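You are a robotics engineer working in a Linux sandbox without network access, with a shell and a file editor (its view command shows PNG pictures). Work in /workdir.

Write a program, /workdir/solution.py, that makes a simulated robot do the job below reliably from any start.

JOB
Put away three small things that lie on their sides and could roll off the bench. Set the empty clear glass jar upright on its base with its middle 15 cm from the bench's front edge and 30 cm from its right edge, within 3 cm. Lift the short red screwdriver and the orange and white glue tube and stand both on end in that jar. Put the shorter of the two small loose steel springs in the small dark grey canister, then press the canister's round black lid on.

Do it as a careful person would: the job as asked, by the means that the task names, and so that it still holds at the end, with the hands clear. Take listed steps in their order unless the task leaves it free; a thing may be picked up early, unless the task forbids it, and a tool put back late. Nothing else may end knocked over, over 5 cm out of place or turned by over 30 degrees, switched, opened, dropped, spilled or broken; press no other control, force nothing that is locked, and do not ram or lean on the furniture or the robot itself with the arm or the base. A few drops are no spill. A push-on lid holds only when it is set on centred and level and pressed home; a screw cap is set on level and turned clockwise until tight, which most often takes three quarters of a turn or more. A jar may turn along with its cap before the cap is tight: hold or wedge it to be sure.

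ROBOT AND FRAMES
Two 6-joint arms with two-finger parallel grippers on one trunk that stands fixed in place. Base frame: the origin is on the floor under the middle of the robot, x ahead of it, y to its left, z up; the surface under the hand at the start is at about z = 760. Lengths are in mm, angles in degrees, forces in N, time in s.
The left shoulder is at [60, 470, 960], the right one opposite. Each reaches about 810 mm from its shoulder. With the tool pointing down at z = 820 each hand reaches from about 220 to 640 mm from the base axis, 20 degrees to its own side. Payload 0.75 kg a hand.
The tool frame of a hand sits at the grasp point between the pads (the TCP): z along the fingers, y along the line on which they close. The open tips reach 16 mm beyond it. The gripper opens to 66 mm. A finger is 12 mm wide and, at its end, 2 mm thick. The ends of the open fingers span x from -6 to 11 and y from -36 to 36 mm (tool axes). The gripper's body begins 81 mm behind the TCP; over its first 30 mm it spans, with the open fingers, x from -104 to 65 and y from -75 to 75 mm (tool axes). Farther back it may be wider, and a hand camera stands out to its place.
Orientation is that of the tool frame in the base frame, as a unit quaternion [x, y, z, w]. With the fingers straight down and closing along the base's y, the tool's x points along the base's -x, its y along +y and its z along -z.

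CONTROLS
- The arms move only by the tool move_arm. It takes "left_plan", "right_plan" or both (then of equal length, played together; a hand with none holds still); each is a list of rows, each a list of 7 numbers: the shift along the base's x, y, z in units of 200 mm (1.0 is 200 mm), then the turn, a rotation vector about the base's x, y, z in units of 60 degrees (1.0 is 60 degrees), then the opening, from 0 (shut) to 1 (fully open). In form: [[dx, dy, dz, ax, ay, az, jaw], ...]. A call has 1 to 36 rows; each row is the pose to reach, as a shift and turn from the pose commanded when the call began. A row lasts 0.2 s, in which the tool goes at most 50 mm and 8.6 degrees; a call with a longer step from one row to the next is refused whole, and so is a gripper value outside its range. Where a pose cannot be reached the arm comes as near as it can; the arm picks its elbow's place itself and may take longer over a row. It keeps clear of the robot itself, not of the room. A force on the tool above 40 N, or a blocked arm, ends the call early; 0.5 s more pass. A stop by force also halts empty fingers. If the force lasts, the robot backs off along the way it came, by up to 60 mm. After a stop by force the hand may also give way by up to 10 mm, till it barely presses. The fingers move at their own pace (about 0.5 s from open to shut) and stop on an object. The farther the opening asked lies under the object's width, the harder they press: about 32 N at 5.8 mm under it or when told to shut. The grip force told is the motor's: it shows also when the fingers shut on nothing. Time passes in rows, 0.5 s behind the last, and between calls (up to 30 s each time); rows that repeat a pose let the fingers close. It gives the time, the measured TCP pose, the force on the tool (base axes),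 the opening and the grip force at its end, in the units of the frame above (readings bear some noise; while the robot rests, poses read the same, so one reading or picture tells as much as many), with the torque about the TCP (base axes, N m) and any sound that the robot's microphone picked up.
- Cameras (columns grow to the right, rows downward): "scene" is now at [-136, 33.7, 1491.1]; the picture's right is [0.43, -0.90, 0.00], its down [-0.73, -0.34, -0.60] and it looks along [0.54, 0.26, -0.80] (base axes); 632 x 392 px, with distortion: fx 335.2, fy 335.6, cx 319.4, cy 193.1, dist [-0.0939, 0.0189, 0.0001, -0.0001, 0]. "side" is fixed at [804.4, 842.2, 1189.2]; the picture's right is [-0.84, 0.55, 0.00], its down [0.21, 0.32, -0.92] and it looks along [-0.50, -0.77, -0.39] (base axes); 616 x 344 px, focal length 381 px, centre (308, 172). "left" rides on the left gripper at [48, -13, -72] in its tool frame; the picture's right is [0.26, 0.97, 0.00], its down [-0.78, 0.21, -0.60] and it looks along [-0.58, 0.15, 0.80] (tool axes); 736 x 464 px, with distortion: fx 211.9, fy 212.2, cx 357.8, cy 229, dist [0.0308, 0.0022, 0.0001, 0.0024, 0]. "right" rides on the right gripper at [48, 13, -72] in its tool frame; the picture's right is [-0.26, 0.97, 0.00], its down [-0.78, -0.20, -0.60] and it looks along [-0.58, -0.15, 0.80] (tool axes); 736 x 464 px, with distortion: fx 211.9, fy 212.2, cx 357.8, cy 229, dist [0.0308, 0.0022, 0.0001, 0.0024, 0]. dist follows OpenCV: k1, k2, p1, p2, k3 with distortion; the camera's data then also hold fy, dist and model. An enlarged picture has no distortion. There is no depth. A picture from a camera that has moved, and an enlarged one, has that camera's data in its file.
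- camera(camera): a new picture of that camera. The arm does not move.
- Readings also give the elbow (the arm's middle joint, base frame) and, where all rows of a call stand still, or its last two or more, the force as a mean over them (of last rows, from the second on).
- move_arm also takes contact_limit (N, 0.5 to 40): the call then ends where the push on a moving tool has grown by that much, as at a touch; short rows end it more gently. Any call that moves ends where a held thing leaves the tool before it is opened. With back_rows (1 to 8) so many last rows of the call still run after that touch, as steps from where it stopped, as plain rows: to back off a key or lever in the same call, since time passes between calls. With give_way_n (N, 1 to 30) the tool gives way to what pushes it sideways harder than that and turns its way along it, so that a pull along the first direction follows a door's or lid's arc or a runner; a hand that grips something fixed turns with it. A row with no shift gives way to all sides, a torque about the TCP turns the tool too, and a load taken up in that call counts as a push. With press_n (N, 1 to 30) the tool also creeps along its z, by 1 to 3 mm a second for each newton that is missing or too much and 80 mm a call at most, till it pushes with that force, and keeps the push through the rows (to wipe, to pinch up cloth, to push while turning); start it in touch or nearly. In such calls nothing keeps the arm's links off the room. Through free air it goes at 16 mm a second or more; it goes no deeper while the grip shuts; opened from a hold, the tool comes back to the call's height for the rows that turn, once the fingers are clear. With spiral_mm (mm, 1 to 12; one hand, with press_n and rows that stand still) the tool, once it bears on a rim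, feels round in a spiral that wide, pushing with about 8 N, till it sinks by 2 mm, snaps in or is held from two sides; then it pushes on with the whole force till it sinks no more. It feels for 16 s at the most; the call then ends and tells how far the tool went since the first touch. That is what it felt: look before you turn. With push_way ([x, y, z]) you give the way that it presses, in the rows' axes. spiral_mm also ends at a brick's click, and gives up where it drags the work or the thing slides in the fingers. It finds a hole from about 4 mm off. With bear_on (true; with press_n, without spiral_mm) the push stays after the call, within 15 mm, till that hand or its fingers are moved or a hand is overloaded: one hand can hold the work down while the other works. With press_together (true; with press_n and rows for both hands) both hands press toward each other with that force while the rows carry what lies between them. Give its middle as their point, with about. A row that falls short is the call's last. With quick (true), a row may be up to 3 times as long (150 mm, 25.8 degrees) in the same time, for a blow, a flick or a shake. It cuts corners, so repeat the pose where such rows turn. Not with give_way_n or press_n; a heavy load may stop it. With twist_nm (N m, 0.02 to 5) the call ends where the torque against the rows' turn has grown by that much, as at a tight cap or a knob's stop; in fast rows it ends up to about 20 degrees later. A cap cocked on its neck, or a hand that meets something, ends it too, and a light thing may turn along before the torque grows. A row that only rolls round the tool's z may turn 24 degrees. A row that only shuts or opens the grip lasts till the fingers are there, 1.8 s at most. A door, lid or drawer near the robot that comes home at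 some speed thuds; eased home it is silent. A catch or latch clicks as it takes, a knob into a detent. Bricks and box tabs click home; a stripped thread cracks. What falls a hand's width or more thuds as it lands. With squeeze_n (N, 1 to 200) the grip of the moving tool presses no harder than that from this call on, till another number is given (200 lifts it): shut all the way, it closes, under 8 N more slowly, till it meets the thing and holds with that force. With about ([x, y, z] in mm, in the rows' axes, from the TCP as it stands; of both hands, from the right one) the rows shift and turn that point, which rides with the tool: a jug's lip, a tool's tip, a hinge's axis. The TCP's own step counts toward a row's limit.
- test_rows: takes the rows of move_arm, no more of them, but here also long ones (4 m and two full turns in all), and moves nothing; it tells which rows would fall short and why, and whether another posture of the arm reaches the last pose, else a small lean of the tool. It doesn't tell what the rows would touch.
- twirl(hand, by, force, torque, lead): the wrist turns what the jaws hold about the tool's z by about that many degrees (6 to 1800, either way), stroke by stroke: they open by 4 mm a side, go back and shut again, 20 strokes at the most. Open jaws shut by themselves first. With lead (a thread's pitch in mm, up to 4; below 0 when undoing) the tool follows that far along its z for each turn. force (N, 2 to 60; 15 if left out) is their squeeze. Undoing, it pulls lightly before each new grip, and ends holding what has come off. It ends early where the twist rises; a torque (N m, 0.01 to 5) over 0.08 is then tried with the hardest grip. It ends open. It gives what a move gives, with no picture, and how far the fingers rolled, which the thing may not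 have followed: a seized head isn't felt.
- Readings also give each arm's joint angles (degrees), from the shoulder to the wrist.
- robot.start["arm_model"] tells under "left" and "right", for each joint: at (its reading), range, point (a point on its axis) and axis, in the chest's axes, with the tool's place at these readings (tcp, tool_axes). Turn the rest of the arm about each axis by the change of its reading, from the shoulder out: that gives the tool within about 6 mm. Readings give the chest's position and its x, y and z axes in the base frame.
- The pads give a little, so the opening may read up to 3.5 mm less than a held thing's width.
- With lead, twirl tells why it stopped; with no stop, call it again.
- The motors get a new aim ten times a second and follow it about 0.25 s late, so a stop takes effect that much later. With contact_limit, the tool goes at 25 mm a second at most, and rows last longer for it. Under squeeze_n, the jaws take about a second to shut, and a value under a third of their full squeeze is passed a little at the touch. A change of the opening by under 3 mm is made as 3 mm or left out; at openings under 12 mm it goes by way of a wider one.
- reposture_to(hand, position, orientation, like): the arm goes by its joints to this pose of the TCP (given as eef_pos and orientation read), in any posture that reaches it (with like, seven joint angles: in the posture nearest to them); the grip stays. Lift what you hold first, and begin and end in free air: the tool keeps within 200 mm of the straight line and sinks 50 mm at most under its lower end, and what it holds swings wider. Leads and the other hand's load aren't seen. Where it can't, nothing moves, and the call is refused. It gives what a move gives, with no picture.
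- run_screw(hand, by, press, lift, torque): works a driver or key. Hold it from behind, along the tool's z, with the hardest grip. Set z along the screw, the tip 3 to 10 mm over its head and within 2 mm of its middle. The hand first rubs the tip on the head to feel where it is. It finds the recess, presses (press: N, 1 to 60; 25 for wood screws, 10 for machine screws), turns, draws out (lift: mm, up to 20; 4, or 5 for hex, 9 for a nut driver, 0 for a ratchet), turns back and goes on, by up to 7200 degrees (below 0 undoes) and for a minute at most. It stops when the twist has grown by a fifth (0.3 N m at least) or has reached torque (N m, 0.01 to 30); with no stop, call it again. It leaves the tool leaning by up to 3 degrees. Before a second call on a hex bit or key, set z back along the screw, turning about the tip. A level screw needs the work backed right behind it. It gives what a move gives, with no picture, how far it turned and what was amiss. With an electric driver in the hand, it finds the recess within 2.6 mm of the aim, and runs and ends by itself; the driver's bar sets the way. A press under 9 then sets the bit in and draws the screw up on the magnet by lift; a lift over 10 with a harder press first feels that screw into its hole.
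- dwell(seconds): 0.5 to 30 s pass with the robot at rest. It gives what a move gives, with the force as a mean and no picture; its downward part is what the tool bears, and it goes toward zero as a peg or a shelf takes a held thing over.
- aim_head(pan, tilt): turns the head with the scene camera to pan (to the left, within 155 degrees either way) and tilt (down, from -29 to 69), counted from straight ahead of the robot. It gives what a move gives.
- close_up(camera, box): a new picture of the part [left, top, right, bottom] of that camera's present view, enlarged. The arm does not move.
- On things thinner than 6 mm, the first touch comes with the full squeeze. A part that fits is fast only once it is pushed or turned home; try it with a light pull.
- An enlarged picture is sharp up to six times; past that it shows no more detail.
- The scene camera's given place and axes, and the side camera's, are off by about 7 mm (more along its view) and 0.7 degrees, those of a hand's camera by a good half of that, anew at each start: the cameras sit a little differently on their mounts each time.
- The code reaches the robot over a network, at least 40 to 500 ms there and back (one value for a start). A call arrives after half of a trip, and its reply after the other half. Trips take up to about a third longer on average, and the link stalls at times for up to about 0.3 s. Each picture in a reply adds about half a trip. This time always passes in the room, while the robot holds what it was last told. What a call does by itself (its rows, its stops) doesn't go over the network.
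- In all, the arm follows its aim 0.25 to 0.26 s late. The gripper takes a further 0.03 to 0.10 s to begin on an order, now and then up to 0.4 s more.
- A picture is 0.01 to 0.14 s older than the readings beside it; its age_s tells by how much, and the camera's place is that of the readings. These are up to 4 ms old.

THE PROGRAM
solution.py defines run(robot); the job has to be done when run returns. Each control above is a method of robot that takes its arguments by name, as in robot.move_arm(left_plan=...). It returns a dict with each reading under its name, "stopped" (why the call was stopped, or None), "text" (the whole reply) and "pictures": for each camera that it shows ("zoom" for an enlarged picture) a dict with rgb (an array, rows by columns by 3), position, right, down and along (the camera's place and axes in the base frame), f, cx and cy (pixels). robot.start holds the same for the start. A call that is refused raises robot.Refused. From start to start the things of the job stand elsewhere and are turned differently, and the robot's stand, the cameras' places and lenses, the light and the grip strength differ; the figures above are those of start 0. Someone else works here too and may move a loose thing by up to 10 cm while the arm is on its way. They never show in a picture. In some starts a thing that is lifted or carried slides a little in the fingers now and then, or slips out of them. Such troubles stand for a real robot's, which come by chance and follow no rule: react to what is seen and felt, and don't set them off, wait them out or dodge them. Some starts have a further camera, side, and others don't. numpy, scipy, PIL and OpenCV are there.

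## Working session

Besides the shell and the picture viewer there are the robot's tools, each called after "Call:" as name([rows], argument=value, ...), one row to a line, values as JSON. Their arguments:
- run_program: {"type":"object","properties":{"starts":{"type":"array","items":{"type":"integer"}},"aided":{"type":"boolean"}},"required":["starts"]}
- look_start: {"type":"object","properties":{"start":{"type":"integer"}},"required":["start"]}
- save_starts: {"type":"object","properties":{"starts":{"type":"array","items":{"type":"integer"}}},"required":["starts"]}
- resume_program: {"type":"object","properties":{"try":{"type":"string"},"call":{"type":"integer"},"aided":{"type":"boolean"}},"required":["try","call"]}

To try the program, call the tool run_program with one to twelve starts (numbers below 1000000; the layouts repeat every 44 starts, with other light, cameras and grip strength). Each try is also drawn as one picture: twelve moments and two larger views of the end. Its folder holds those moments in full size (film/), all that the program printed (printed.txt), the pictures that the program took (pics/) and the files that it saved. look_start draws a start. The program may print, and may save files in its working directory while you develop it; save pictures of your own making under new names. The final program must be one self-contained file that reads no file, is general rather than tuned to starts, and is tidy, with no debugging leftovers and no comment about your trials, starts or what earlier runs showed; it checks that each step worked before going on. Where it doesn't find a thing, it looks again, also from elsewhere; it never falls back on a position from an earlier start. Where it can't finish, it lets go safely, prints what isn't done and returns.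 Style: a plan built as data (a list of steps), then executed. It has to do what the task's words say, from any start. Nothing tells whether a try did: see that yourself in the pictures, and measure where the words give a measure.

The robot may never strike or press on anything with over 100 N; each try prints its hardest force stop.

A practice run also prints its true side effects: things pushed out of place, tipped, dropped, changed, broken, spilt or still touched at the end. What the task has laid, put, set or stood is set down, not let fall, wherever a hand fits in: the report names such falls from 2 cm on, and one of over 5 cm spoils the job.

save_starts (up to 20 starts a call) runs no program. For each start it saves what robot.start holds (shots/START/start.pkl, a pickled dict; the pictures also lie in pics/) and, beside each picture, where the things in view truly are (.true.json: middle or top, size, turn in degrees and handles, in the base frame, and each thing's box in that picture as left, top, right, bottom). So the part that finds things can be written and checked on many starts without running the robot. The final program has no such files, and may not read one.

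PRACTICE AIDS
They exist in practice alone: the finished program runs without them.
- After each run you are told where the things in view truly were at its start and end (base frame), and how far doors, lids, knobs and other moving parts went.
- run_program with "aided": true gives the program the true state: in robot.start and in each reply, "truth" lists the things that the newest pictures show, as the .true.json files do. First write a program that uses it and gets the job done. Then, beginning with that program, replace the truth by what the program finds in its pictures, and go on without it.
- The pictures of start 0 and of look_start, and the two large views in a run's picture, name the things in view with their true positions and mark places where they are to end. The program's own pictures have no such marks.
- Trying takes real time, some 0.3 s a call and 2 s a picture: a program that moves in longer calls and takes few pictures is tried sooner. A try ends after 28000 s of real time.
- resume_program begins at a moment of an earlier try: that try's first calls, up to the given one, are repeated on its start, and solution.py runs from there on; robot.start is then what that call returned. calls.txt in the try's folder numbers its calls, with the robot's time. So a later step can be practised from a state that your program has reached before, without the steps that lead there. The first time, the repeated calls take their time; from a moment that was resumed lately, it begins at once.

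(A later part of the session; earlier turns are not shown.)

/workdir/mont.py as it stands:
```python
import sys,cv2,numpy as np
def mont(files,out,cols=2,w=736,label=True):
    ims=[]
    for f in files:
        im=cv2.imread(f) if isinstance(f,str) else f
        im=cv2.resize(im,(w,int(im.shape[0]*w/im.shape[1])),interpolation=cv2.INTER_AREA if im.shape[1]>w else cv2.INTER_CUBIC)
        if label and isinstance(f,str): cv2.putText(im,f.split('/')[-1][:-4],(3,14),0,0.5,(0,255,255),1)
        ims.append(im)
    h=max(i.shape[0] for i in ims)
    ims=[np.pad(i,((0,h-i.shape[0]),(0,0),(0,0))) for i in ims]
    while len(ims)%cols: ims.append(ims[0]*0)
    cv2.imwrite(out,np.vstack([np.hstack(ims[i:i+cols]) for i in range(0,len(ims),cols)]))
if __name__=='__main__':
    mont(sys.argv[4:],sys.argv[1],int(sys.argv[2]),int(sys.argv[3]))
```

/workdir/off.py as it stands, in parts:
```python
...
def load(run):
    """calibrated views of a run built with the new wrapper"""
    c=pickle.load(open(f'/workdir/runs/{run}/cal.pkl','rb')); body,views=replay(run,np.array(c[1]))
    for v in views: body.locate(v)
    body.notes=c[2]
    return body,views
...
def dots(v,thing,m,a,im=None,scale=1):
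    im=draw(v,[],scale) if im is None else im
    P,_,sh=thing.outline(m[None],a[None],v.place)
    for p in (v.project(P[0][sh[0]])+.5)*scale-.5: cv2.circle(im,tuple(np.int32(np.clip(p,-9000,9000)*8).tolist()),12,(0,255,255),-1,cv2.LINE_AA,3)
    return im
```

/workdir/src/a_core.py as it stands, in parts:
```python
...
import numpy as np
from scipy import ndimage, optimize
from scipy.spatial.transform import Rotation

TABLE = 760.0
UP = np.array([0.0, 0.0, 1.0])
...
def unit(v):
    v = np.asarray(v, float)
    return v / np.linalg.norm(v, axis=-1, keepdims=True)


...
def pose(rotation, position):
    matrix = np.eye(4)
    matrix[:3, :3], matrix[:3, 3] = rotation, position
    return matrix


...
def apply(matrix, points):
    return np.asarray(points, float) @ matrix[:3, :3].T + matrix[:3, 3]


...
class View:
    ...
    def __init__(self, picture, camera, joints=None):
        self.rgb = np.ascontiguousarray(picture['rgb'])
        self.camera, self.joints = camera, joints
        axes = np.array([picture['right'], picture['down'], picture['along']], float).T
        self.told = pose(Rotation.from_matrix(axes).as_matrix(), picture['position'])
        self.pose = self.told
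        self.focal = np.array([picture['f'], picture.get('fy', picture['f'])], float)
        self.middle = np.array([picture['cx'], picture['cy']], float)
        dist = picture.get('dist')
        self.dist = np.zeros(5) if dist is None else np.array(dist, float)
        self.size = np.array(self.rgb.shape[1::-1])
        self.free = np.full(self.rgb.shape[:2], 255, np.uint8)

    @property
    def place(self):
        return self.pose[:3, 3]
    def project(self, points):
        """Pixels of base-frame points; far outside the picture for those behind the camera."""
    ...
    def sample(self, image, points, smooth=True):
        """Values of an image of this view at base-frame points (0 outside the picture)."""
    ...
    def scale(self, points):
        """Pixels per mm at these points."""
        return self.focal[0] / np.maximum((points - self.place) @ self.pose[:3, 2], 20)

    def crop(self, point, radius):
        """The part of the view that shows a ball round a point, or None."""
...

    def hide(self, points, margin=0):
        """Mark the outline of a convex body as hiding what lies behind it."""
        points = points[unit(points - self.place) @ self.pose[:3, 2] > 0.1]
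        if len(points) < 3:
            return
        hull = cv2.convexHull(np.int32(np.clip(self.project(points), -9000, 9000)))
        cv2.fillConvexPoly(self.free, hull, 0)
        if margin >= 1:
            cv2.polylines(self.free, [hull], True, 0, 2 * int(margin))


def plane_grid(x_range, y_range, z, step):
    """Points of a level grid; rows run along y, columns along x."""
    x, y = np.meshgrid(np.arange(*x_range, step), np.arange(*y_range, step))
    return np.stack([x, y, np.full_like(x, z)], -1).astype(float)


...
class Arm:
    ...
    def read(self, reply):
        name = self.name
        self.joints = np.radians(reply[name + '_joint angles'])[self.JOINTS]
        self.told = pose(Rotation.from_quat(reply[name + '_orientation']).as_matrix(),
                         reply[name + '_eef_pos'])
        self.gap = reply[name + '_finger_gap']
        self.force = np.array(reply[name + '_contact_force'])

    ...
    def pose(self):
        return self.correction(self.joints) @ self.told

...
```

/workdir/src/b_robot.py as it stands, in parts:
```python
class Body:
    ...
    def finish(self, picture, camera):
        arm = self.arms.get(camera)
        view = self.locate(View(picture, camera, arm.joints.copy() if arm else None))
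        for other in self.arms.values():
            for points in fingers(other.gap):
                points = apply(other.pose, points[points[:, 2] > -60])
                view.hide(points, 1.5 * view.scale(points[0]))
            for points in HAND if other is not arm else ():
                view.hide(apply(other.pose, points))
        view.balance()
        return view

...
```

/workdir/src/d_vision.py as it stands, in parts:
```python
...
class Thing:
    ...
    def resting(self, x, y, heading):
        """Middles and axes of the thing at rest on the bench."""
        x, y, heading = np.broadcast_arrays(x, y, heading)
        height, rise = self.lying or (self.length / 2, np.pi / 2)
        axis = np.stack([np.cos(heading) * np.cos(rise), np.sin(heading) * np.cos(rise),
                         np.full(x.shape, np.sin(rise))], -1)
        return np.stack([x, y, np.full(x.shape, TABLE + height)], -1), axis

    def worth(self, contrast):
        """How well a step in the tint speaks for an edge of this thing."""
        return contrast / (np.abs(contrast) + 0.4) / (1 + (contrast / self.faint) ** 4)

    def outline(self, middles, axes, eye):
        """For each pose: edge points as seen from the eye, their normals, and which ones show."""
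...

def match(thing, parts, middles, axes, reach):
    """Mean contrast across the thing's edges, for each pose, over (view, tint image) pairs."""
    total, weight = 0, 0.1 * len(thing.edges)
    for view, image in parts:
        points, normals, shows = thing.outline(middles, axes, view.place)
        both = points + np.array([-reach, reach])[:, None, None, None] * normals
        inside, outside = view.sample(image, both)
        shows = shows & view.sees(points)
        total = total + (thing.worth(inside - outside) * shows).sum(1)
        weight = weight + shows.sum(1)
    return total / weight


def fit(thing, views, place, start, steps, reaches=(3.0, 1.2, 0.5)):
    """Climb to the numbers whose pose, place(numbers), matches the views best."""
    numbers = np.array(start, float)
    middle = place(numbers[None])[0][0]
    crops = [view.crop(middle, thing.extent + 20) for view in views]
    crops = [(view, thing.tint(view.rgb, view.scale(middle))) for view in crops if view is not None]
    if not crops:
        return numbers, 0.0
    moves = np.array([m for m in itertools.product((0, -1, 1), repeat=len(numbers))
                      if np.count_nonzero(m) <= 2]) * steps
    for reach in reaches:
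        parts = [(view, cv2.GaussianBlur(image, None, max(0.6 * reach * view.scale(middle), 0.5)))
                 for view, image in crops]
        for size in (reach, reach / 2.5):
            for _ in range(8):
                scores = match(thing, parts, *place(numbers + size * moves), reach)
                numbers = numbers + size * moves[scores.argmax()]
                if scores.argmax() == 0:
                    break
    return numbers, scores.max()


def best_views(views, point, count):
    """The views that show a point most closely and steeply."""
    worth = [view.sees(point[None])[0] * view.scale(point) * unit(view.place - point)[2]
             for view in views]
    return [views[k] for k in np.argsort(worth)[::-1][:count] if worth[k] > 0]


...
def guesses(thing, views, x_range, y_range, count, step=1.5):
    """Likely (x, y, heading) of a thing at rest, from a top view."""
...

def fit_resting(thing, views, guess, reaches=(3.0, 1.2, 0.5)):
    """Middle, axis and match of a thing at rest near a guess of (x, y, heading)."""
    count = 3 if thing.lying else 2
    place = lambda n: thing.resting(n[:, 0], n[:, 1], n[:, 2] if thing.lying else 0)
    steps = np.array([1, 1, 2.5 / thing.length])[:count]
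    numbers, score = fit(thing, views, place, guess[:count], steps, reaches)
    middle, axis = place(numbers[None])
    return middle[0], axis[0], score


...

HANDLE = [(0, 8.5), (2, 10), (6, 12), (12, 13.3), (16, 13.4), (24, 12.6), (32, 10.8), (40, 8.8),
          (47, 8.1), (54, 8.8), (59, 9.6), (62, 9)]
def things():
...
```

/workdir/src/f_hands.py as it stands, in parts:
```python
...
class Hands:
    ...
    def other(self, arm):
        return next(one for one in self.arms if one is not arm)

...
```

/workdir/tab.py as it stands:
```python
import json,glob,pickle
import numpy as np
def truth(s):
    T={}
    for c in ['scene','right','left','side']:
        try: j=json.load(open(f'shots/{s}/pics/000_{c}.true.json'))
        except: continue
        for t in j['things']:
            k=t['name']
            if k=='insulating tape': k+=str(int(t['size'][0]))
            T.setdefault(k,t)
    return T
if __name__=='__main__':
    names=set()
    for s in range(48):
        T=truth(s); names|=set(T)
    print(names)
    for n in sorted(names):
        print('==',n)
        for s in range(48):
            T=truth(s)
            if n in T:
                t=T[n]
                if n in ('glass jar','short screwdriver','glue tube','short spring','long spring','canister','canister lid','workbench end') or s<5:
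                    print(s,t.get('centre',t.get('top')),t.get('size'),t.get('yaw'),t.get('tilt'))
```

```bash
cd /workdir && cut -c1-170 runs/015_start0/notes.txt | grep -v "settle [12] " | grep -v "None None None"; ls runs/015_start0 | head -5
```

```text
0 == look over the bench
76 spot glass jar [([381.0, -65.0], 0.71), ([647.0, -119.0], 0.39), ([549.0, 10.0], 0.36)]
76 spot canister [([233.0, -22.0], 0.47), ([233.0, -22.0], 0.47), ([506.0, 351.0], 0.32)]
76 look at the canister cost 1.0 left () [(41, 134)]
78 refit canister 0.31 by [-0.1 -1.9  0. ] vs truth [-6.3, -2.9, 0.5] tilt 0/0
78 spot canister lid [([311.0, -112.0], 0.76), ([546.0, 395.0], 0.41), ([688.0, 458.0], 0.38)]
78 spot screwdriver [([575.0, 398.0], 0.49), ([546.0, 397.0], 0.25), ([524.0, 392.0], 0.23)]
78 spot glue tube [([577.0, 437.0], 0.48), ([584.0, 420.0], 0.23), ([561.0, 476.0], 0.18)]
78 == set the jar at its place
78 carry the jar cost 11.2 left (30, -1) [(25, 34), (48, 31)]
81 refit glass jar 0.51 by [ 1.6 -0.2  0. ] vs truth [-7.2, -2.0, 0.5] tilt 0/0
84 grip glass jar gap 4.2 of 4 31.6 force [-1.8  4.4  5.1]
84 find a way for the jar cost 6.8 left (18, 0) [(26, 74), (39, 84), (50, 39)]
91 refit glass jar 0.48 by [-0.7  1.  -1. ] vs truth [-6.0, -1.0, 0.5] tilt 0/0
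91 == stand the screwdriver in the jar
91 take the screwdriver cost 3.6 left (5, -7) [(28, 23)]
91 reach into the glass jar cost 7.1 right (33,) [(28, 61)]
92 take the screwdriver cost 3.6 left (5, -7) [(28, 23)]
94 refit screwdriver 0.3 by [1.3 0.3 0. ] vs truth [-5.3, -4.2, 0.2] tilt 84/83
96 refit screwdriver 0.31 by [ 0.3 -0.4  0. ] vs truth [-5.1, -4.7, 0.2] tilt 84/83
99 down [ 0.4 -0.1  0.8] [-1.8  0.2  4.2]
100 grip screwdriver gap 19.2 of 17.2 32.0 force [-4.2  0.   4.9]
101 pass the screwdriver on cost 1.0 left [(38, 64)]
107 inspect screwdriver 0.27 [ 0.3 -0.   2.4  3.9] gap 18.9 vs truth [-5.9, -0.7, -1.4] tilt 38/144
111 inspect screwdriver 0.26 [-0.4  0.3  0.4 -1.6] gap 18.9 vs truth [-5.8, -1.1, -1.6] tilt 36/144
113 grip screwdriver gap 4.2 of 5.4 32.1 force [-8.5 -8.7  2. ]
118 inspect screwdriver 0.27 [ 0.8 -0.5 -1.9 -1.4] gap 4.2 vs truth [-6.2, -3.4, -0.3] tilt 38/144
118 reach into the glass jar cost 2.3 right (63,) [(27, 59)]
121 refit glass jar 0.37 by [-0.5 -0.5  0. ] vs truth [-6.5, -1.5, 0.5] tilt 0/0
123 refit glass jar 0.4 by [-1.1 -0.9  0. ] vs truth [-7.6, -2.5, 0.5] tilt 0/0
124 inspect screwdriver 0.29 [-0.7 -0.2 12.8 -0.7] gap 4.2 vs truth [-2.1, 4.3, -9.5] tilt 1/178
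129 down [ 0.5 -1.  -1.5] [-2.2 -4.8  4.5]
130 inspect screwdriver 0.18 [  1.1  -0.3   7.7 -18.1] gap 3.9 vs truth [3.1, 14.4, -15.6] tilt 19/178
133 after [350.0, 89.0, 811.0] tilt 180 vessel [358.0, 100.0, 792.0] tilt 0
133 == stand the glue tube in the jar
133 take the glue tube cost 2.9 left (5, 7) [(29, 21)]
133 reach into the glass jar cost 23.0 left (12,) [(35, 44)]
133 take the glue tube cost 2.9 left (5, 7) [(29, 21)]
134 take the glue tube cost 2.9 left (5, 7) [(29, 21)]
137 refit glue tube 0.49 by [1.1 4.2 0. ] vs truth [-5.9, -0.8, 0.5] tilt 90/89
139 refit glue tube 0.45 by [0.  0.5 0. ] vs truth [-5.9, -0.3, 0.5] tilt 90/89
142 down [0.4 0.2 0.4] [ 4.7 -1.   6.3]
143 grip glue tube gap 13.2 of 15.0 19.8 force [1.9 0.2 6.8]
144 lay the glue tube down cost 16.4 left [(26, 33)]
150   settle 5 1.9
155 take the glue tube cost 1.0 right (15, 0) [(29, 25)]
158 refit glue tube 0.5 by [0.3 0.6 0. ] vs truth [-11.7, -3.4, 0.5] tilt 90/90
160 refit glue tube 0.48 by [-1.3 -0.5  0. ] vs truth [-13.1, -3.9, 0.5] tilt 90/90
163 down [-0.8 -0.9 -1.5] [ -4.6 -10.9   4.5]
164 grip glue tube gap 12.9 of 15.0 18.3 force [-4.9 -9.2  4.7]
165 pass the glue tube on cost 1.0 right [(49, 20)]
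171 inspect glue tube 0.3 [-0.8  0.5  2.2  0.9] gap 12.9 vs truth [-6.9, -5.6, -4.2] tilt 49/132
175 inspect glue tube 0.3 [-0.6 -0.2  0.4 -4. ] gap 12.9 vs truth [-6.8, -5.1, -3.8] tilt 45/132
177 grip glue tube gap 12.9 of 15.0 17.4 force [-11.   10.2   2.1]
182 inspect glue tube 0.36 [-0.2 -1.3  0.3 -3.6] gap 12.9 vs truth [-7.7, -5.8, -4.1] tilt 48/132
182 reach into the glass jar cost 0.0 left (51,) [(36, 46)]
185 refit glass jar 0.57 by [0.7 0.2 0. ] vs truth [-6.9, -2.3, 0.5] tilt 0/0
188 refit glass jar 0.55 by [ 0.1 -0.1  0. ] vs truth [-6.7, -2.4, 0.5] tilt 0/0
189 inspect glue tube 0.33 [ 3.3  1.5 -6.2 -1.1] gap 12.9 vs truth [-6.6, -4.3, -0.3] tilt 2/180
193   settle 3 1.1
194 down [0.3 0.3 0.1] [ 3.6 -5.1  4.8]
195 inspect glue tube 0.21 [  0.4  -1.    9.8 -35.8] gap 12.9 vs truth [-1.5, 1.0, -7.0] tilt 37/180
198 after [363.0, 112.0, 795.0] tilt 180 vessel [357.0, 101.0, 792.0] tilt 0
198 == put the short spring in the canister
198 spot short spring [([586.0, 498.0], 0.43), ([579.0, 300.0], 0.36), ([596.0, 276.0], 0.34)]
198 look at the short spring cost 1.0 left () [(40, 112)]
200 refit short spring 0.21 by [11.7 17.8  0. ] vs truth [11.8, 211.9, 0.3] tilt 90/90
200 look at the short spring cost 1.0 left () [(36, 117)]
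202 refit short spring 0.43 by [0.8 0.2 0. ] vs truth [-6.7, -3.6, 0.3] tilt 90/90
202 take the short spring cost 12.0 left (5, 0) [(22, 18)]
202 reach into the canister cost 1.6 right (12,) [(41, 60)]
203 take the short spring cost 12.0 left (5, 0) [(22, 18)]
205 refit short spring 0.35 by [ 0.3 -1.9  0. ] vs truth [-6.4, -5.5, 0.3] tilt 90/90
207 refit short spring 0.35 by [-1.  -0.6  0. ] vs truth [-7.4, -6.1, 0.3] tilt 90/90
210 down [0.4 0.5 0.9] [-21.2   7.    4.2]
211 grip short spring gap 6.9 of 8.6 19.6 force [-22.8   8.3   3.8]
212 pass the short spring on cost 0.8 left [(48, 86)]
218 inspect short spring 0.34 [-3.6 -0.8  5.4 -6.3] gap 6.9 vs truth [-6.3, -3.3, -2.2] tilt 33/140
222 inspect short spring 0.34 [ 0.   0.8 -3.  10.7] gap 6.9 vs truth [-5.7, -2.2, -2.5] tilt 43/140
224 grip short spring gap 6.9 of 8.6 22.4 force [0.3 4.1 5.7]
229 inspect short spring 0.33 [-0.8 -0.8  0.6  5.2] gap 6.9 vs truth [-6.3, -1.5, -2.6] tilt 38/140
229 reach into the canister cost 0.0 right (69,) [(45, 58)]
232 refit canister 0.57 by [-2.   0.8  0. ] vs truth [-8.3, -2.1, 0.5] tilt 0/0
234 refit canister 0.53 by [0.  0.1 0. ] vs truth [-8.3, -2.0, 0.5] tilt 0/0
235 inspect short spring 0.26 [0.  0.9 0.4 4.3] gap 6.9 vs truth [-7.5, -2.1, -3.1] tilt 4/178
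239 down [ 0.3 -0.1 -0.6] [1.6 4.  6.1]
240 inspect short spring 0.34 [-3.3 -0.6 -2.8 -4.5] gap 6.9 vs truth [-6.1, 0.4, 1.3] tilt 0/178
243 after [236.0, -24.0, 777.0] tilt 180 vessel [235.0, -24.0, 784.0] tilt 0
243 == press the lid on the canister
243 bring the lid to the canister cost 0.0 right (0, 0) [(36, 41), (35, 63)]
246 refit canister lid 0.54 by [-0.5 -0.9  0. ] vs truth [-9.6, -2.7, 0.5] tilt 0/0
248 refit canister lid 0.53 by [-0.4 -0.8  0. ] vs truth [-10.0, -3.5, 0.5] tilt 0/0
251   settle 3 0.3
252 down [0.7 0.7 0.6] [3.7 3.4 6.1]
253 grip canister lid gap 34.8 of 35.4 18.2 force [1.3 0.1 6.9]
255 inspect canister lid 0.68 [-2.   0.8  4.5  0. ] gap 34.8 vs truth [-8.3, -0.3, -3.9] tilt 0/0
257 refit canister 0.41 by [-4.1 -3.8  0. ] vs truth [-8.3, -2.8, 0.5] tilt 0/0
259 refit canister 0.27 by [ 0.5 -0.2  0. ] vs truth [-7.8, -3.0, 0.5] tilt 0/0
338 spot canister [([229.0, -25.0], 0.47), ([507.0, 350.0], 0.34), ([254.0, 195.0], 0.22)]
340 refit canister 0.31 by [-2.4 -1.9  0. ] vs truth [-8.1, -2.9, 0.5] tilt 0/0
343 refit canister 0.28 by [ 0.1 -0.1  0. ] vs truth [-8.0, -3.0, 0.5] tilt 0/0
422 spot canister [([229.0, -25.0], 0.48), ([508.0, 350.0], 0.34), ([498.0, 342.0], 0.27)]
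424 refit canister 0.38 by [-1.9  0.1  0. ] vs truth [-7.6, -0.9, 0.5] tilt 0/0
426 refit canister 0.26 by [-0.6 -2.   0. ] vs truth [-8.2, -2.9, 0.5] tilt 0/0
505 spot canister [([229.0, -25.0], 0.47), ([508.0, 350.0], 0.35), ([324.0, 215.0], 0.27)]
507 refit canister 0.31 by [-2.6 -1.8  0. ] vs truth [-8.3, -2.8, 0.5] tilt 0/0
509 refit canister 0.26 by [-0.1 -0.3  0. ] vs truth [-8.4, -3.2, 0.5] tilt 0/0
cal.pkl
calls.txt
film
film.png
fit_078_left.jpg
```

```bash
cd /workdir && for s in 7 36 24; do echo "--- $s"; cut -c1-150 runs/015_start$s/notes.txt | grep -v "settle [12] " | grep -v "None None None" | grep -v " take the" | awk '$1<215 || $1>380' | tail -n +9 | head -42; done
```

```text
--- 7
79 refit glass jar 0.51 by [ 1.4 -0.7  0. ] vs truth [6.4, 4.0, 0.5] tilt 0/0
82 grip glass jar gap 4.5 of 4 32.6 force [ 2.9 -3.1  7.4]
82 find a way for the jar cost 4.2 left (18, 0) [(29, 76), (43, 69), (43, 36)]
89 refit glass jar 0.43 by [-0.5  0.2 -0.2] vs truth [4.8, 3.4, 0.5] tilt 0/0
89 == stand the screwdriver in the jar
89 reach into the glass jar cost 20.5 left (12,) [(51, 52)]
92 refit screwdriver 0.45 by [-0.3  0.1  0. ] vs truth [-0.0, 6.4, 0.2] tilt 84/83
94 refit screwdriver 0.44 by [0.2 0.3 0. ] vs truth [0.2, 6.6, 0.2] tilt 84/83
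98   settle 3 0.3
99 down [ 0.3 -0.1 -1.8] [ 2.2 -0.5  6.3]
100 grip screwdriver gap 19.4 of 17.2 32.9 force [ 2.2 -2.2  6.5]
101 lay the screwdriver down cost 14.3 left [(29, 51)]
111 refit screwdriver 0.35 by [-2.1  0.5  0. ] vs truth [4.9, 1.5, 0.2] tilt 84/83
114   settle 3 1.0
115 refit screwdriver 0.28 by [0.5 0.2 0. ] vs truth [5.4, 1.7, 0.2] tilt 84/83
119 down [ 0.3  0.7 -0.3] [0.7 3.7 5.2]
120 grip screwdriver gap 19.8 of 17.2 32.7 force [1.1 3.6 6.6]
121 pass the screwdriver on cost 1.0 right [(41, 37)]
127 inspect screwdriver 0.3 [-0.2  0.5 -2.5  1.6] gap 19.7 vs truth [3.2, 1.6, 1.6] tilt 53/127
131 inspect screwdriver 0.31 [ 0.6 -0.3  0.5  1.1] gap 19.7 vs truth [3.3, 1.6, 1.3] tilt 55/127
134   settle 3 1.2
135 grip screwdriver gap 4.0 of 5.4 33.5 force [ 7.1 -4.3  0. ]
140 inspect screwdriver 0.26 [ 1.4 -1.3 -0.1  2.6] gap 4.0 vs truth [4.6, 3.0, -0.2] tilt 52/127
140 reach into the glass jar cost 0.0 left (-45,) [(52, 47)]
143 refit glass jar 0.55 by [-0.3  0.3  0. ] vs truth [4.5, 3.7, 0.5] tilt 0/0
146   settle 3 1.2
147 refit glass jar 0.24 by [-10.9   2.1   0. ] vs truth [-6.5, 5.8, 0.5] tilt 0/0
394 spot glass jar [([373.0, 154.0], 0.61), ([398.0, 448.0], 0.37), ([270.0, 267.0], 0.33)]
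394 reach into the glass jar cost 0.0 left (-45,) [(53, 46)]
396 refit glass jar 0.56 by [ 1.  -0.5  0. ] vs truth [4.4, 3.7, 0.5] tilt 0/0
399   settle 3 1.2
400 refit glass jar 0.24 by [-12.3   2.1   0. ] vs truth [-7.9, 5.7, 0.5] tilt 0/0
--- 36
79 refit glass jar 0.58 by [ 1.2 -0.2  0. ] vs truth [8.6, 0.8, 0.5] tilt 0/0
82 grip glass jar gap 3.6 of 4 32.5 force [-1.8  3.6  5.5]
82 find a way for the jar cost 3.8 left (18, 0) [(31, 79), (42, 102), (51, 52)]
89 refit glass jar 0.32 by [-2.1  0.8 -0.2] vs truth [5.7, 1.3, 0.5] tilt 0/0
89 == stand the screwdriver in the jar
89 reach into the glass jar cost 17.4 right (45,) [(23, 57)]
92 refit screwdriver 0.45 by [-0.9  0.1  0. ] vs truth [5.9, 2.1, 0.2] tilt 84/83
94 refit screwdriver 0.32 by [3.9 0.6 0. ] vs truth [9.8, 2.7, 0.2] tilt 84/83
97 down [ 0.1 -0.2 -0.7] [ 3.9 -1.3  6.2]
98 grip screwdriver gap 17.4 of 17.2 32.9 force [-0.9 -0.9  6.6]
99 pass the screwdriver on cost 2.0 left [(33, 74)]
105 inspect screwdriver 0.25 [ 0.8 -2.1 -2.5  5.3] gap 17.2 vs truth [5.4, 0.3, 3.1] tilt 33/151
108   settle 3 1.2
111 inspect screwdriver 0.27 [ 0.4 -0.3 -0.1  1.6] gap 17.2 vs truth [5.4, 0.7, 3.3] tilt 35/151
114   settle 3 0.7
115 grip screwdriver gap 4.0 of 5.4 32.7 force [4.  3.8 2.5]
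120 inspect screwdriver 0.26 [ 2.6 -1.9  0.3  0.8] gap 4.0 vs truth [7.8, 0.1, 0.8] tilt 34/151
120 reach into the glass jar cost 8.5 right (64,) [(23, 57)]
123 refit glass jar 0.15 by [3.2 2.3 0. ] vs truth [9.0, 3.6, 0.5] tilt 0/0
202 spot glass jar [([367.0, 149.0], 0.57), ([405.0, 445.0], 0.38), ([279.0, 257.0], 0.35)]
202 reach into the glass jar cost 8.7 right (64,) [(23, 57)]
204 refit glass jar 0.12 by [5.5 5.2 0. ] vs truth [12.7, 6.5, 0.5] tilt 0/0
--- 24
79 refit glass jar 0.34 by [ 4.7 -0.2  0. ] vs truth [4.6, -3.9, 0.5] tilt 0/0
82   settle 3 1.6
84 grip glass jar gap 5.5 of 4 20.2 force [3.3 3.2 7. ]
84 find a way for the jar cost 16.0 right (18, 0) [(34, 48), (29, 100), (21, 57)]
91 refit glass jar 0.36 by [-3.6  1.1 -0.4] vs truth [0.3, -3.9, 0.5] tilt 0/0
91 == stand the screwdriver in the jar
91 reach into the glass jar cost 11.2 right (45,) [(27, 57)]
95 refit screwdriver 0.47 by [-1.  -0.5  0. ] vs truth [4.1, -4.0, 0.2] tilt 84/83
97 refit screwdriver 0.4 by [-0.  -0.3  0. ] vs truth [4.0, -4.3, 0.2] tilt 84/83
102   settle 4 0.5
103 down [-0.4 -0.3 -0.5] [0.8 0.7 5.6]
104 grip screwdriver gap 20.3 of 17.2 20.2 force [0.1 0.1 6.2]
105 pass the screwdriver on cost 1.0 left [(37, 49)]
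111 inspect screwdriver 0.25 [-4.5 -1.3 -0.7  1.2] gap 20.1 vs truth [0.2, -2.1, 3.5] tilt 33/147
116 inspect screwdriver 0.29 [ 2.6  0.7  0.3 -0.1] gap 20.1 vs truth [1.6, -1.6, 1.5] tilt 33/147
119 grip screwdriver gap 4.4 of 5.4 20.0 force [-0.1  0.2  2.9]
124 inspect screwdriver 0.31 [ 1.7 -1.4 -0.5 -0.2] gap 4.2 vs truth [1.9, -2.7, 0.2] tilt 33/147
124 reach into the glass jar cost 3.0 right (58,) [(27, 57)]
127 refit glass jar 0.07 by [-3.1 -2.9  0. ] vs truth [-2.8, -6.7, 0.5] tilt 0/0
206 spot glass jar [([418.0, 94.0], 0.52), ([600.0, -1.0], 0.37), ([600.0, -1.0], 0.37)]
206 reach into the glass jar cost 3.2 right (58,) [(26, 57)]
208 refit glass jar 0.05 by [-3.7 -1.4  0. ] vs truth [-1.5, -5.1, 0.5] tilt 0/0
382 after [410.0, 92.0, 807.0] tilt 144 vessel [418.0, 102.0, 792.0] tilt 0
382 == stand the glue tube in the jar
382 reach into the glass jar cost 23.0 left (12,) [(38, 26)]
386 refit glue tube 0.49 by [0.4 1.2 0. ] vs truth [4.9, -1.9, 0.5] tilt 90/90
389   settle 3 1.3
390 refit glue tube 0.48 by [0.4 0.  0. ] vs truth [5.4, -1.9, 0.5] tilt 90/90
395   settle 4 0.7
396 down [-1.6 -0.7 -6. ] [ 2.8 -0.4  8.7]
397 grip glue tube gap 12.0 of 15.0 19.7 force [-12.1   0.    8.3]
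398 lost glue tube 0.0 12.0 [640.5 440.5 822.3]
```

```bash
cd /workdir && cut -c1-150 runs/015_start24/notes.txt | awk '$1>280 && $1<384'; ls runs/015_start24/fit* | tail -12 | xargs -n1 basename | tr '\n' ' '; python3 mont.py v/m.png 4 460 runs/015_start7/fit_143_left.jpg runs/015_start7/fit_147_left.jpg runs/015_start36/fit_123_right.jpg runs/015_start24/fit_127_right.jpg runs/015_start0/fit_121_right.jpg runs/015_start0/fit_188_left.jpg runs/015_start0/fit_257_right.jpg runs/015_start0/fit_259_right.jpg runs/015_start0/fit_111_left.jpg runs/015_start0/fit_111_right.jpg runs/015_start0/fit_111_scene.jpg runs/015_start24/fit_390_left.jpg runs/015_start0/fit_222_left.jpg runs/015_start0/fit_222_right.jpg runs/015_start0/fit_222_scene.jpg runs/015_start0/fit_234_right.jpg
```

```text
287 spot glass jar [([418.0, 95.0], 0.55), ([319.0, 209.0], 0.36), ([599.0, -1.0], 0.35)]
287 reach into the glass jar cost 3.3 right (58,) [(26, 57)]
289 refit glass jar 0.18 by [-2.7 -1.8  0. ] vs truth [-0.7, -5.0, 0.5] tilt 0/0
368 spot glass jar [([418.0, 95.0], 0.55), ([319.0, 209.0], 0.36), ([599.0, -1.0], 0.35)]
368 reach into the glass jar cost 3.3 right (58,) [(26, 57)]
370 refit glass jar 0.4 by [-1.   0.3  0. ] vs truth [1.4, -2.9, 0.5] tilt 0/0
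371   settle 1 0.9
372 refit glass jar 0.37 by [0.8 0.6 0. ] vs truth [2.2, -2.3, 0.5] tilt 0/0
373 inspect screwdriver 0.33 [  2.1   0.6  13.6 -22.5] gap 4.2 vs truth [2.1, -0.6, -2.5] tilt 23/157
376   settle 3 0.7
377   settle 1 0.9
378 down [ 1.  -0.9 -5.8] [-1.2  0.7  7.9]
379 inspect screwdriver 0.25 [-7.3 -3.2 51.2  4.4] gap 4.2 vs truth [26.5, 29.2, -34.9] tilt 19/157
382 after [410.0, 92.0, 807.0] tilt 144 vessel [418.0, 102.0, 792.0] tilt 0
382 == stand the glue tube in the jar
382 take the glue tube cost 40 None None None
382 take the glue tube cost 15.3 left (10, 14) [(23, 18)]
382 reach into the glass jar cost 23.0 left (12,) [(38, 26)]
382 take the glue tube cost 15.3 left (10, 14) [(23, 18)]
383 take the glue tube cost 15.3 left (10, 14) [(23, 18)]
fit_124_left.jpg fit_124_right.jpg fit_124_scene.jpg fit_127_right.jpg fit_208_right.jpg fit_289_right.jpg fit_370_right.jpg fit_372_right.jpg fit_373_right.jpg fit_379_right.jpg fit_386_left.jpg fit_390_left.jpg 
```

View /workdir/v/m.png

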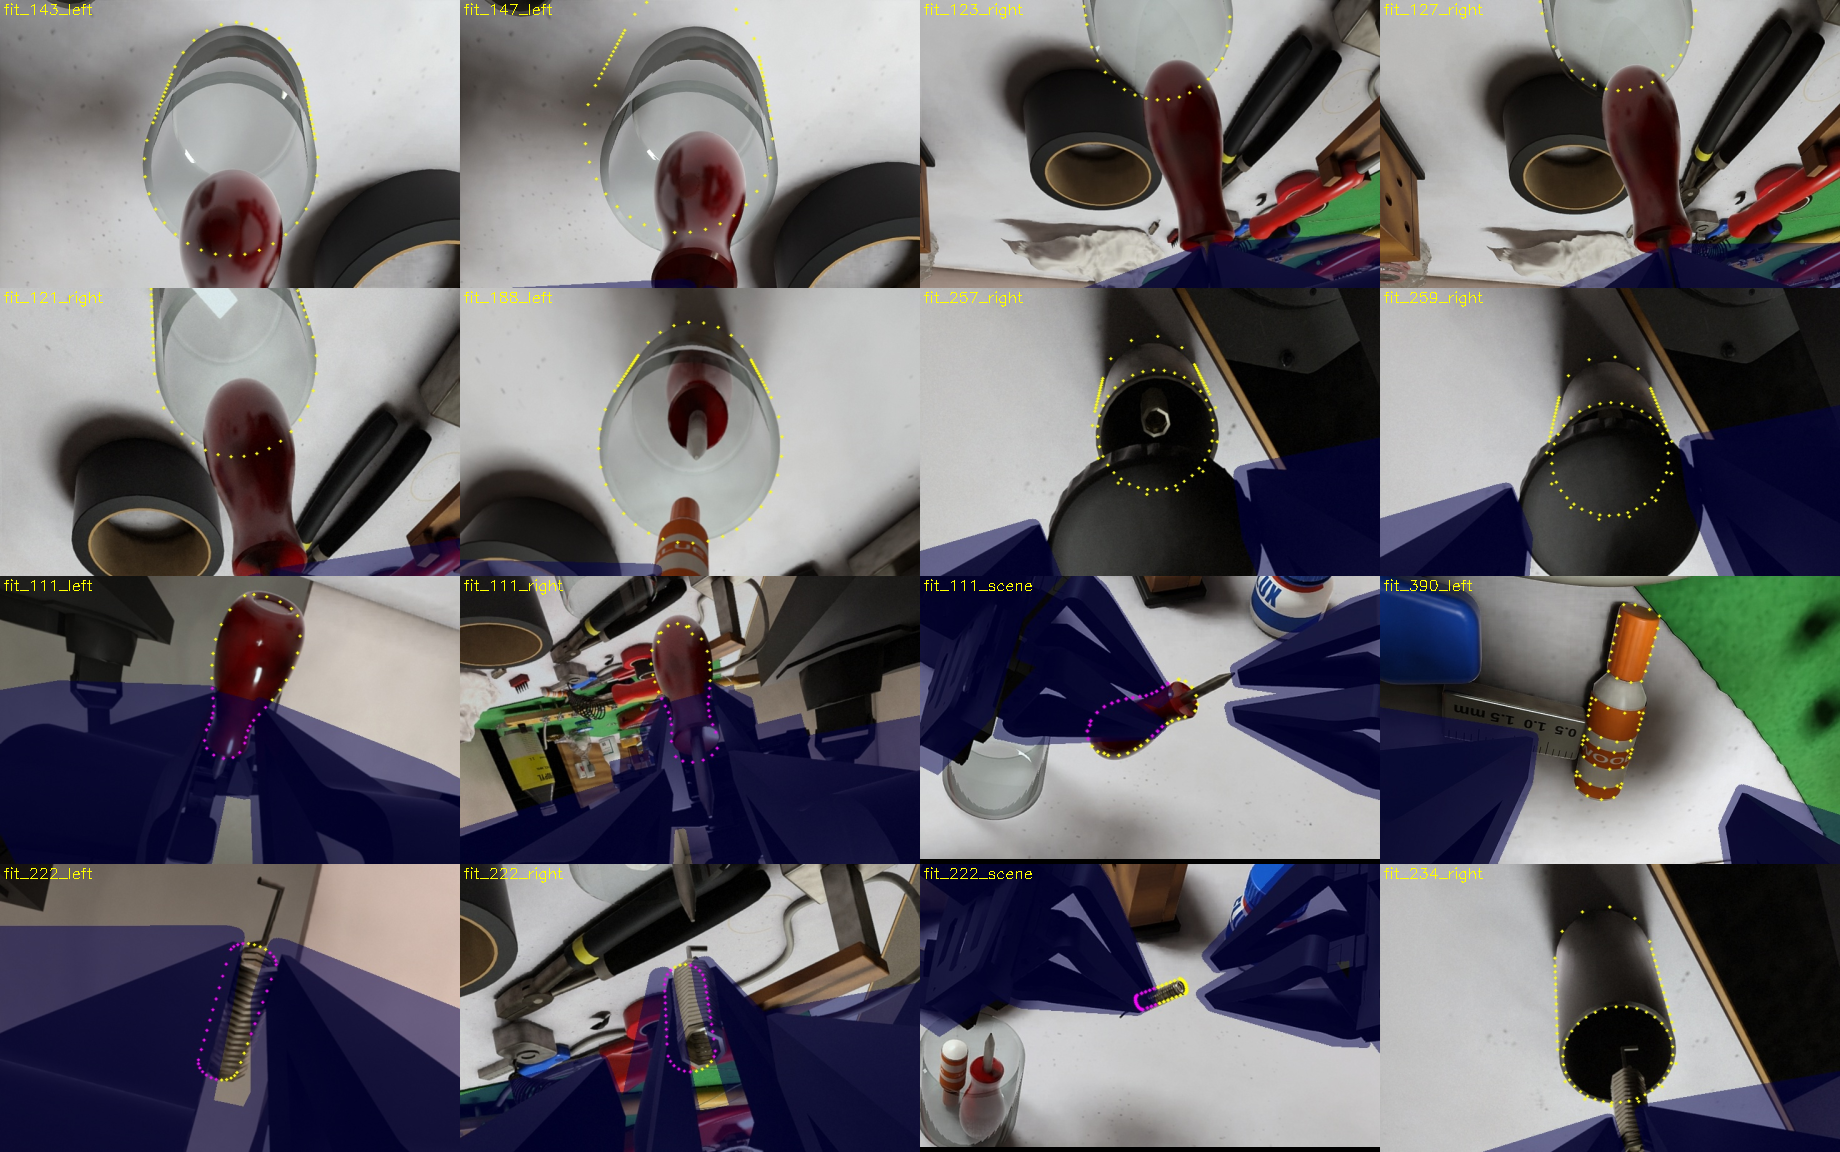

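```bash
cd /workdir && export OMP_NUM_THREADS=1 && python3 - <<'EOF'
p='src/a_core.py'; s=open(p).read()
s=s.replace("from scipy import ndimage, optimize\n","from scipy import ndimage\nfrom scipy.spatial import ConvexHull\n")
s=s.replace('''        self.free = np.full(self.rgb.shape[:2], 255, np.uint8)

''','''        self.free = np.full(self.rgb.shape[:2], 255, np.uint8)
        self.blockers = []

''')
old=s[s.index('    def hide(self'):s.index('def plane_grid')]
new='''    def hide(self, points, margin=0.0):
        """Note a convex body that hides what lies behind it."""
        ahead = points[unit(points - self.place) @ self.pose[:3, 2] > 0.1]
        if len(ahead) >= 3:
            self.blockers.append(ConvexHull(points).equations - [0, 0, 0, margin])
            hull = cv2.convexHull(np.int32(np.clip(self.project(ahead), -9000, 9000)))
            cv2.fillConvexPoly(self.free, hull, 0)
            cv2.polylines(self.free, [hull], True, 0, int(2 * margin * self.scale(ahead[0])) + 1)

    def shows(self, points, border):
        """Which points lie inside the picture by border pixels, with no known body before them."""
        pixels = self.project(points)
        shown = ((pixels > border) & (pixels < self.size - 1 - border)).all(1)
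        for faces in self.blockers:
            rate = (points - self.place) @ faces[:, :3].T + 1e-9
            share = -(faces[:, :3] @ self.place + faces[:, 3]) / rate
            enters, leaves = np.where(rate < 0, share, 0).max(1), np.where(rate > 0, share, 1).min(1)
            shown &= enters >= np.minimum(leaves, 1)
        return shown


'''
s=s.replace(old,new)
open(p,'w').write(s)
p='src/b_robot.py'; s=open(p).read()
s=s.replace('''                points = apply(other.pose, points[points[:, 2] > -60])
                view.hide(points, 1.5 * view.scale(points[0]))
''','''                view.hide(apply(other.pose, points[points[:, 2] > -60]), 1.2)
''')
open(p,'w').write(s)
p='src/d_vision.py'; s=open(p).read()
old=s[s.index('def match('):s.index('def best_views')]
new='''def match(thing, parts, middles, axes, reach):
    """Mean contrast across the thing's edges, for each pose, over (view, tint, edges in sight)."""
    total, weight = 0, 0.1 * len(thing.edges)
    for view, image, in_sight in parts:
        points, normals, shows = thing.outline(middles, axes, view.place)
        both = points + np.array([-reach, reach])[:, None, None, None] * normals
        inside, outside = view.sample(image, both)
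        total = total + (thing.worth(inside - outside) * shows * in_sight).sum(1)
        weight = weight + (shows * in_sight).sum(1)
    return total / weight


def fit(thing, views, place, steps, spreads, reaches):
    """Climb from zeros to the numbers whose pose, place(numbers), matches the views best.

    Edges are sought within each reach (mm) in turn; numbers beyond their spreads cost a little.
    """
    numbers = np.zeros(len(steps))
    middle = place(numbers[None])[0][0]
    crops = [view.crop(middle, thing.extent + 20) for view in views]
    crops = [(view, thing.tint(view.rgb, view.scale(middle))) for view in crops if view is not None]
    if not crops:
        return numbers, 0.0
    moves = np.array([m for m in itertools.product((0, -1, 1), repeat=len(numbers))
                      if np.count_nonzero(m) <= 2]) * steps
    for reach in reaches:
        parts = []
        for view, image in crops:
            points = thing.outline(*place(numbers[None]), view.place)[0][0]
            pixels = reach * view.scale(middle)
            parts.append((view, cv2.GaussianBlur(image, None, max(0.6 * pixels, 0.5)),
                          view.shows(points, pixels)))
        for size in (reach, reach / 2.5):
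            for _ in range(8):
                trials = numbers + size * moves
                scores = (match(thing, parts, *place(trials), reach)
                          - 0.01 * np.log1p((trials / spreads) ** 2).sum(1))
                numbers = trials[scores.argmax()]
                if scores.argmax() == 0:
                    break
    return numbers, scores.max()


def fit_closely(thing, views, place, steps, spreads):
    """Middle, axis and match from enlarged pictures, for a thing near its guess or farther off."""
    fits = [fit(thing, views, place, steps, spreads, reaches)
            for reaches in ((1.5, 0.8, 0.45), (4.0, 2.0, 0.9, 0.45))]
    numbers, score = max(fits, key=lambda found: found[1])
    middles, axes = place(numbers[None])
    return middles[0], axes[0], score


'''
s=s.replace(old,new)
old=s[s.index('def fit_resting('):s.index('HANDLE =')]
new='''def at_rest(thing, x, y, heading, sink=0.0):
    """The place, steps and spreads for fitting a resting thing; its height is free within sink."""
    def place(numbers):
        turned, risen = (numbers[:, 2], 0) if thing.lying else (0, numbers[:, 2:] * UP)
        middles, axes = thing.resting(x + numbers[:, 0], y + numbers[:, 1], heading + turned)
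        return middles + risen, axes

    step, spread = (2.5 / thing.length, 1.0) if thing.lying else (float(sink > 0), sink or 1.0)
    return place, np.array([1, 1, step]), np.array([20, 20, spread])


def search(thing, views, x_range, y_range, count=20):
    """Fitted (middle, axis, match) for the likely places of a thing, the best first."""
    thing = copy.copy(thing)
    thing.tint = thing.afar or thing.tint
    fits = []
    for x, y, heading in guesses(thing, views, x_range, y_range, count):
        place, *rest = at_rest(thing, x, y, heading)
        nearest = best_views(views, np.array([x, y, TABLE + thing.level]), 8)
        numbers, score = fit(thing, nearest, place, *rest, (2.5, 1.2))
        fits.append((*(item[0] for item in place(numbers[None])), score))
    fits.sort(key=lambda found: -found[2])
    return [found for k, found in enumerate(fits)
            if all(np.linalg.norm(found[0] - better[0]) > 12 for better in fits[:k])]


'''
s=s.replace(old,new)
open(p,'w').write(s)
EOF
cat > t22.py <<'EOF'
exec(open('off.py').read())
from tab import truth
N={'jar':'glass jar','canister':'canister','lid':'canister lid'}; ims=[]
for s in map(int,sys.argv[1:]):
    body,views=load(f'014_start{s}'); V=[v for v in views if v.index<76 and (v.zoom or v.camera!='scene')]; T=truth(s); TH=things(); Z=[v for v in views if v.zoom]; o=f'{s}'
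    for n,k in zip(N,range(3,9)):
        th=TH[n]; c=np.array(Z[k].truth[N[n]]['centre']) if N[n] in Z[k].truth else None
        if c is None: continue
        pl,*r=at_rest(th,c[0],c[1],0,4); m0,a0,sc0=fit_closely(th,best_views(V,c,10),pl,*r)
        m1,a1,sc1=fit_closely(th,[Z[k]],*at_rest(th,*m0[:2],0)); m2,a2,sc2=fit_closely(th,[Z[k]],*at_rest(th,*m0[:2],0,4))
        o+=f' | {n} survey z {m0[2]-760-th.length/2:.1f} fixed {sc1:.2f} {(m1-m0)[:2].round(1).tolist()} free {sc2:.2f} {(m2-m0)[:2].round(1).tolist()} z {m2[2]-760-th.length/2:.1f}'
        if n!='jar': ims.append(dots(Z[k],th,m2,a2))
    print(o)
mont(ims,f'v/m{sys.argv[1]}.png',4,460)
EOF
(python3 t22.py 0 2 4 24 > /tmp/a.txt &  python3 t22.py 7 10 29 36; wait; cat /tmp/a.txt)
```

```text
7 | jar survey z 1.0 fixed 0.52 [1.1, 2.3] free 0.46 [0.1, 1.1] z 2.3 | canister survey z 0.5 fixed 0.67 [-0.2, 1.5] free 0.67 [0.0, 0.7] z 0.6 | lid survey z -0.4 fixed 0.56 [0.3, 0.5] free 0.60 [0.2, -2.6] z 4.6
10 | jar survey z -0.4 fixed 0.35 [-0.2, 1.8] free 0.39 [2.5, 4.2] z -8.3 | canister survey z -1.5 fixed 0.58 [-1.4, -0.2] free 0.59 [-1.4, 0.6] z -1.0 | lid survey z -2.4 fixed 0.60 [-0.4, -0.6] free 0.60 [-0.3, -1.0] z 0.9
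29 | jar survey z -0.5 fixed 0.42 [0.5, 1.2] free 0.43 [1.2, 1.7] z -1.1 | canister survey z 0.2 fixed 0.64 [0.4, 0.4] free 0.64 [0.3, 0.9] z -0.3 | lid survey z -1.0 fixed 0.54 [0.0, -0.2] free 0.59 [-0.2, -2.0] z 5.0
36 | jar survey z 2.0 fixed 0.52 [1.6, 3.6] free 0.52 [1.1, 2.9] z -0.4 | canister survey z 1.1 fixed 0.57 [0.1, 1.2] free 0.58 [-0.9, 0.1] z 2.9 | lid survey z 0.6 fixed 0.53 [-0.8, 0.4] free 0.60 [-1.0, -1.7] z 4.8
0 | jar survey z -1.7 fixed 0.46 [-0.3, -0.2] free 0.50 [-0.1, 0.0] z -1.3 | canister survey z -1.5 fixed 0.49 [-1.8, 0.6] free 0.52 [-1.2, 1.2] z -4.4 | lid survey z -2.0 fixed 0.45 [-0.5, -0.2] free 0.63 [0.7, 0.4] z -5.5
2 | jar survey z -1.7 fixed 0.42 [-0.5, -0.6] free 0.55 [0.5, 1.4] z -2.1 | canister survey z -0.6 fixed 0.58 [-0.6, 0.3] free 0.58 [-0.6, 0.3] z 0.5 | lid survey z -2.0 fixed 0.54 [-0.6, -0.5] free 0.57 [-1.6, -1.6] z 4.2
4 | jar survey z -2.2 fixed 0.38 [0.8, 1.1] free 0.36 [1.8, 2.0] z -2.4 | canister survey z -0.4 fixed 0.48 [-0.4, 0.1] free 0.50 [0.9, 1.4] z -4.6 | lid survey z -1.7 fixed 0.53 [-0.9, -0.6] free 0.56 [-1.8, -1.6] z 4.0
24 | jar survey z 0.7 fixed 0.50 [1.6, 1.4] free 0.48 [1.3, 1.1] z 0.6 | canister survey z 0.6 fixed 0.60 [-0.7, -0.6] free 0.61 [-0.8, -0.8] z 0.5 | lid survey z 0.2 fixed 0.51 [-0.6, 0.3] free 0.57 [-1.6, -1.6] z 5.4
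```

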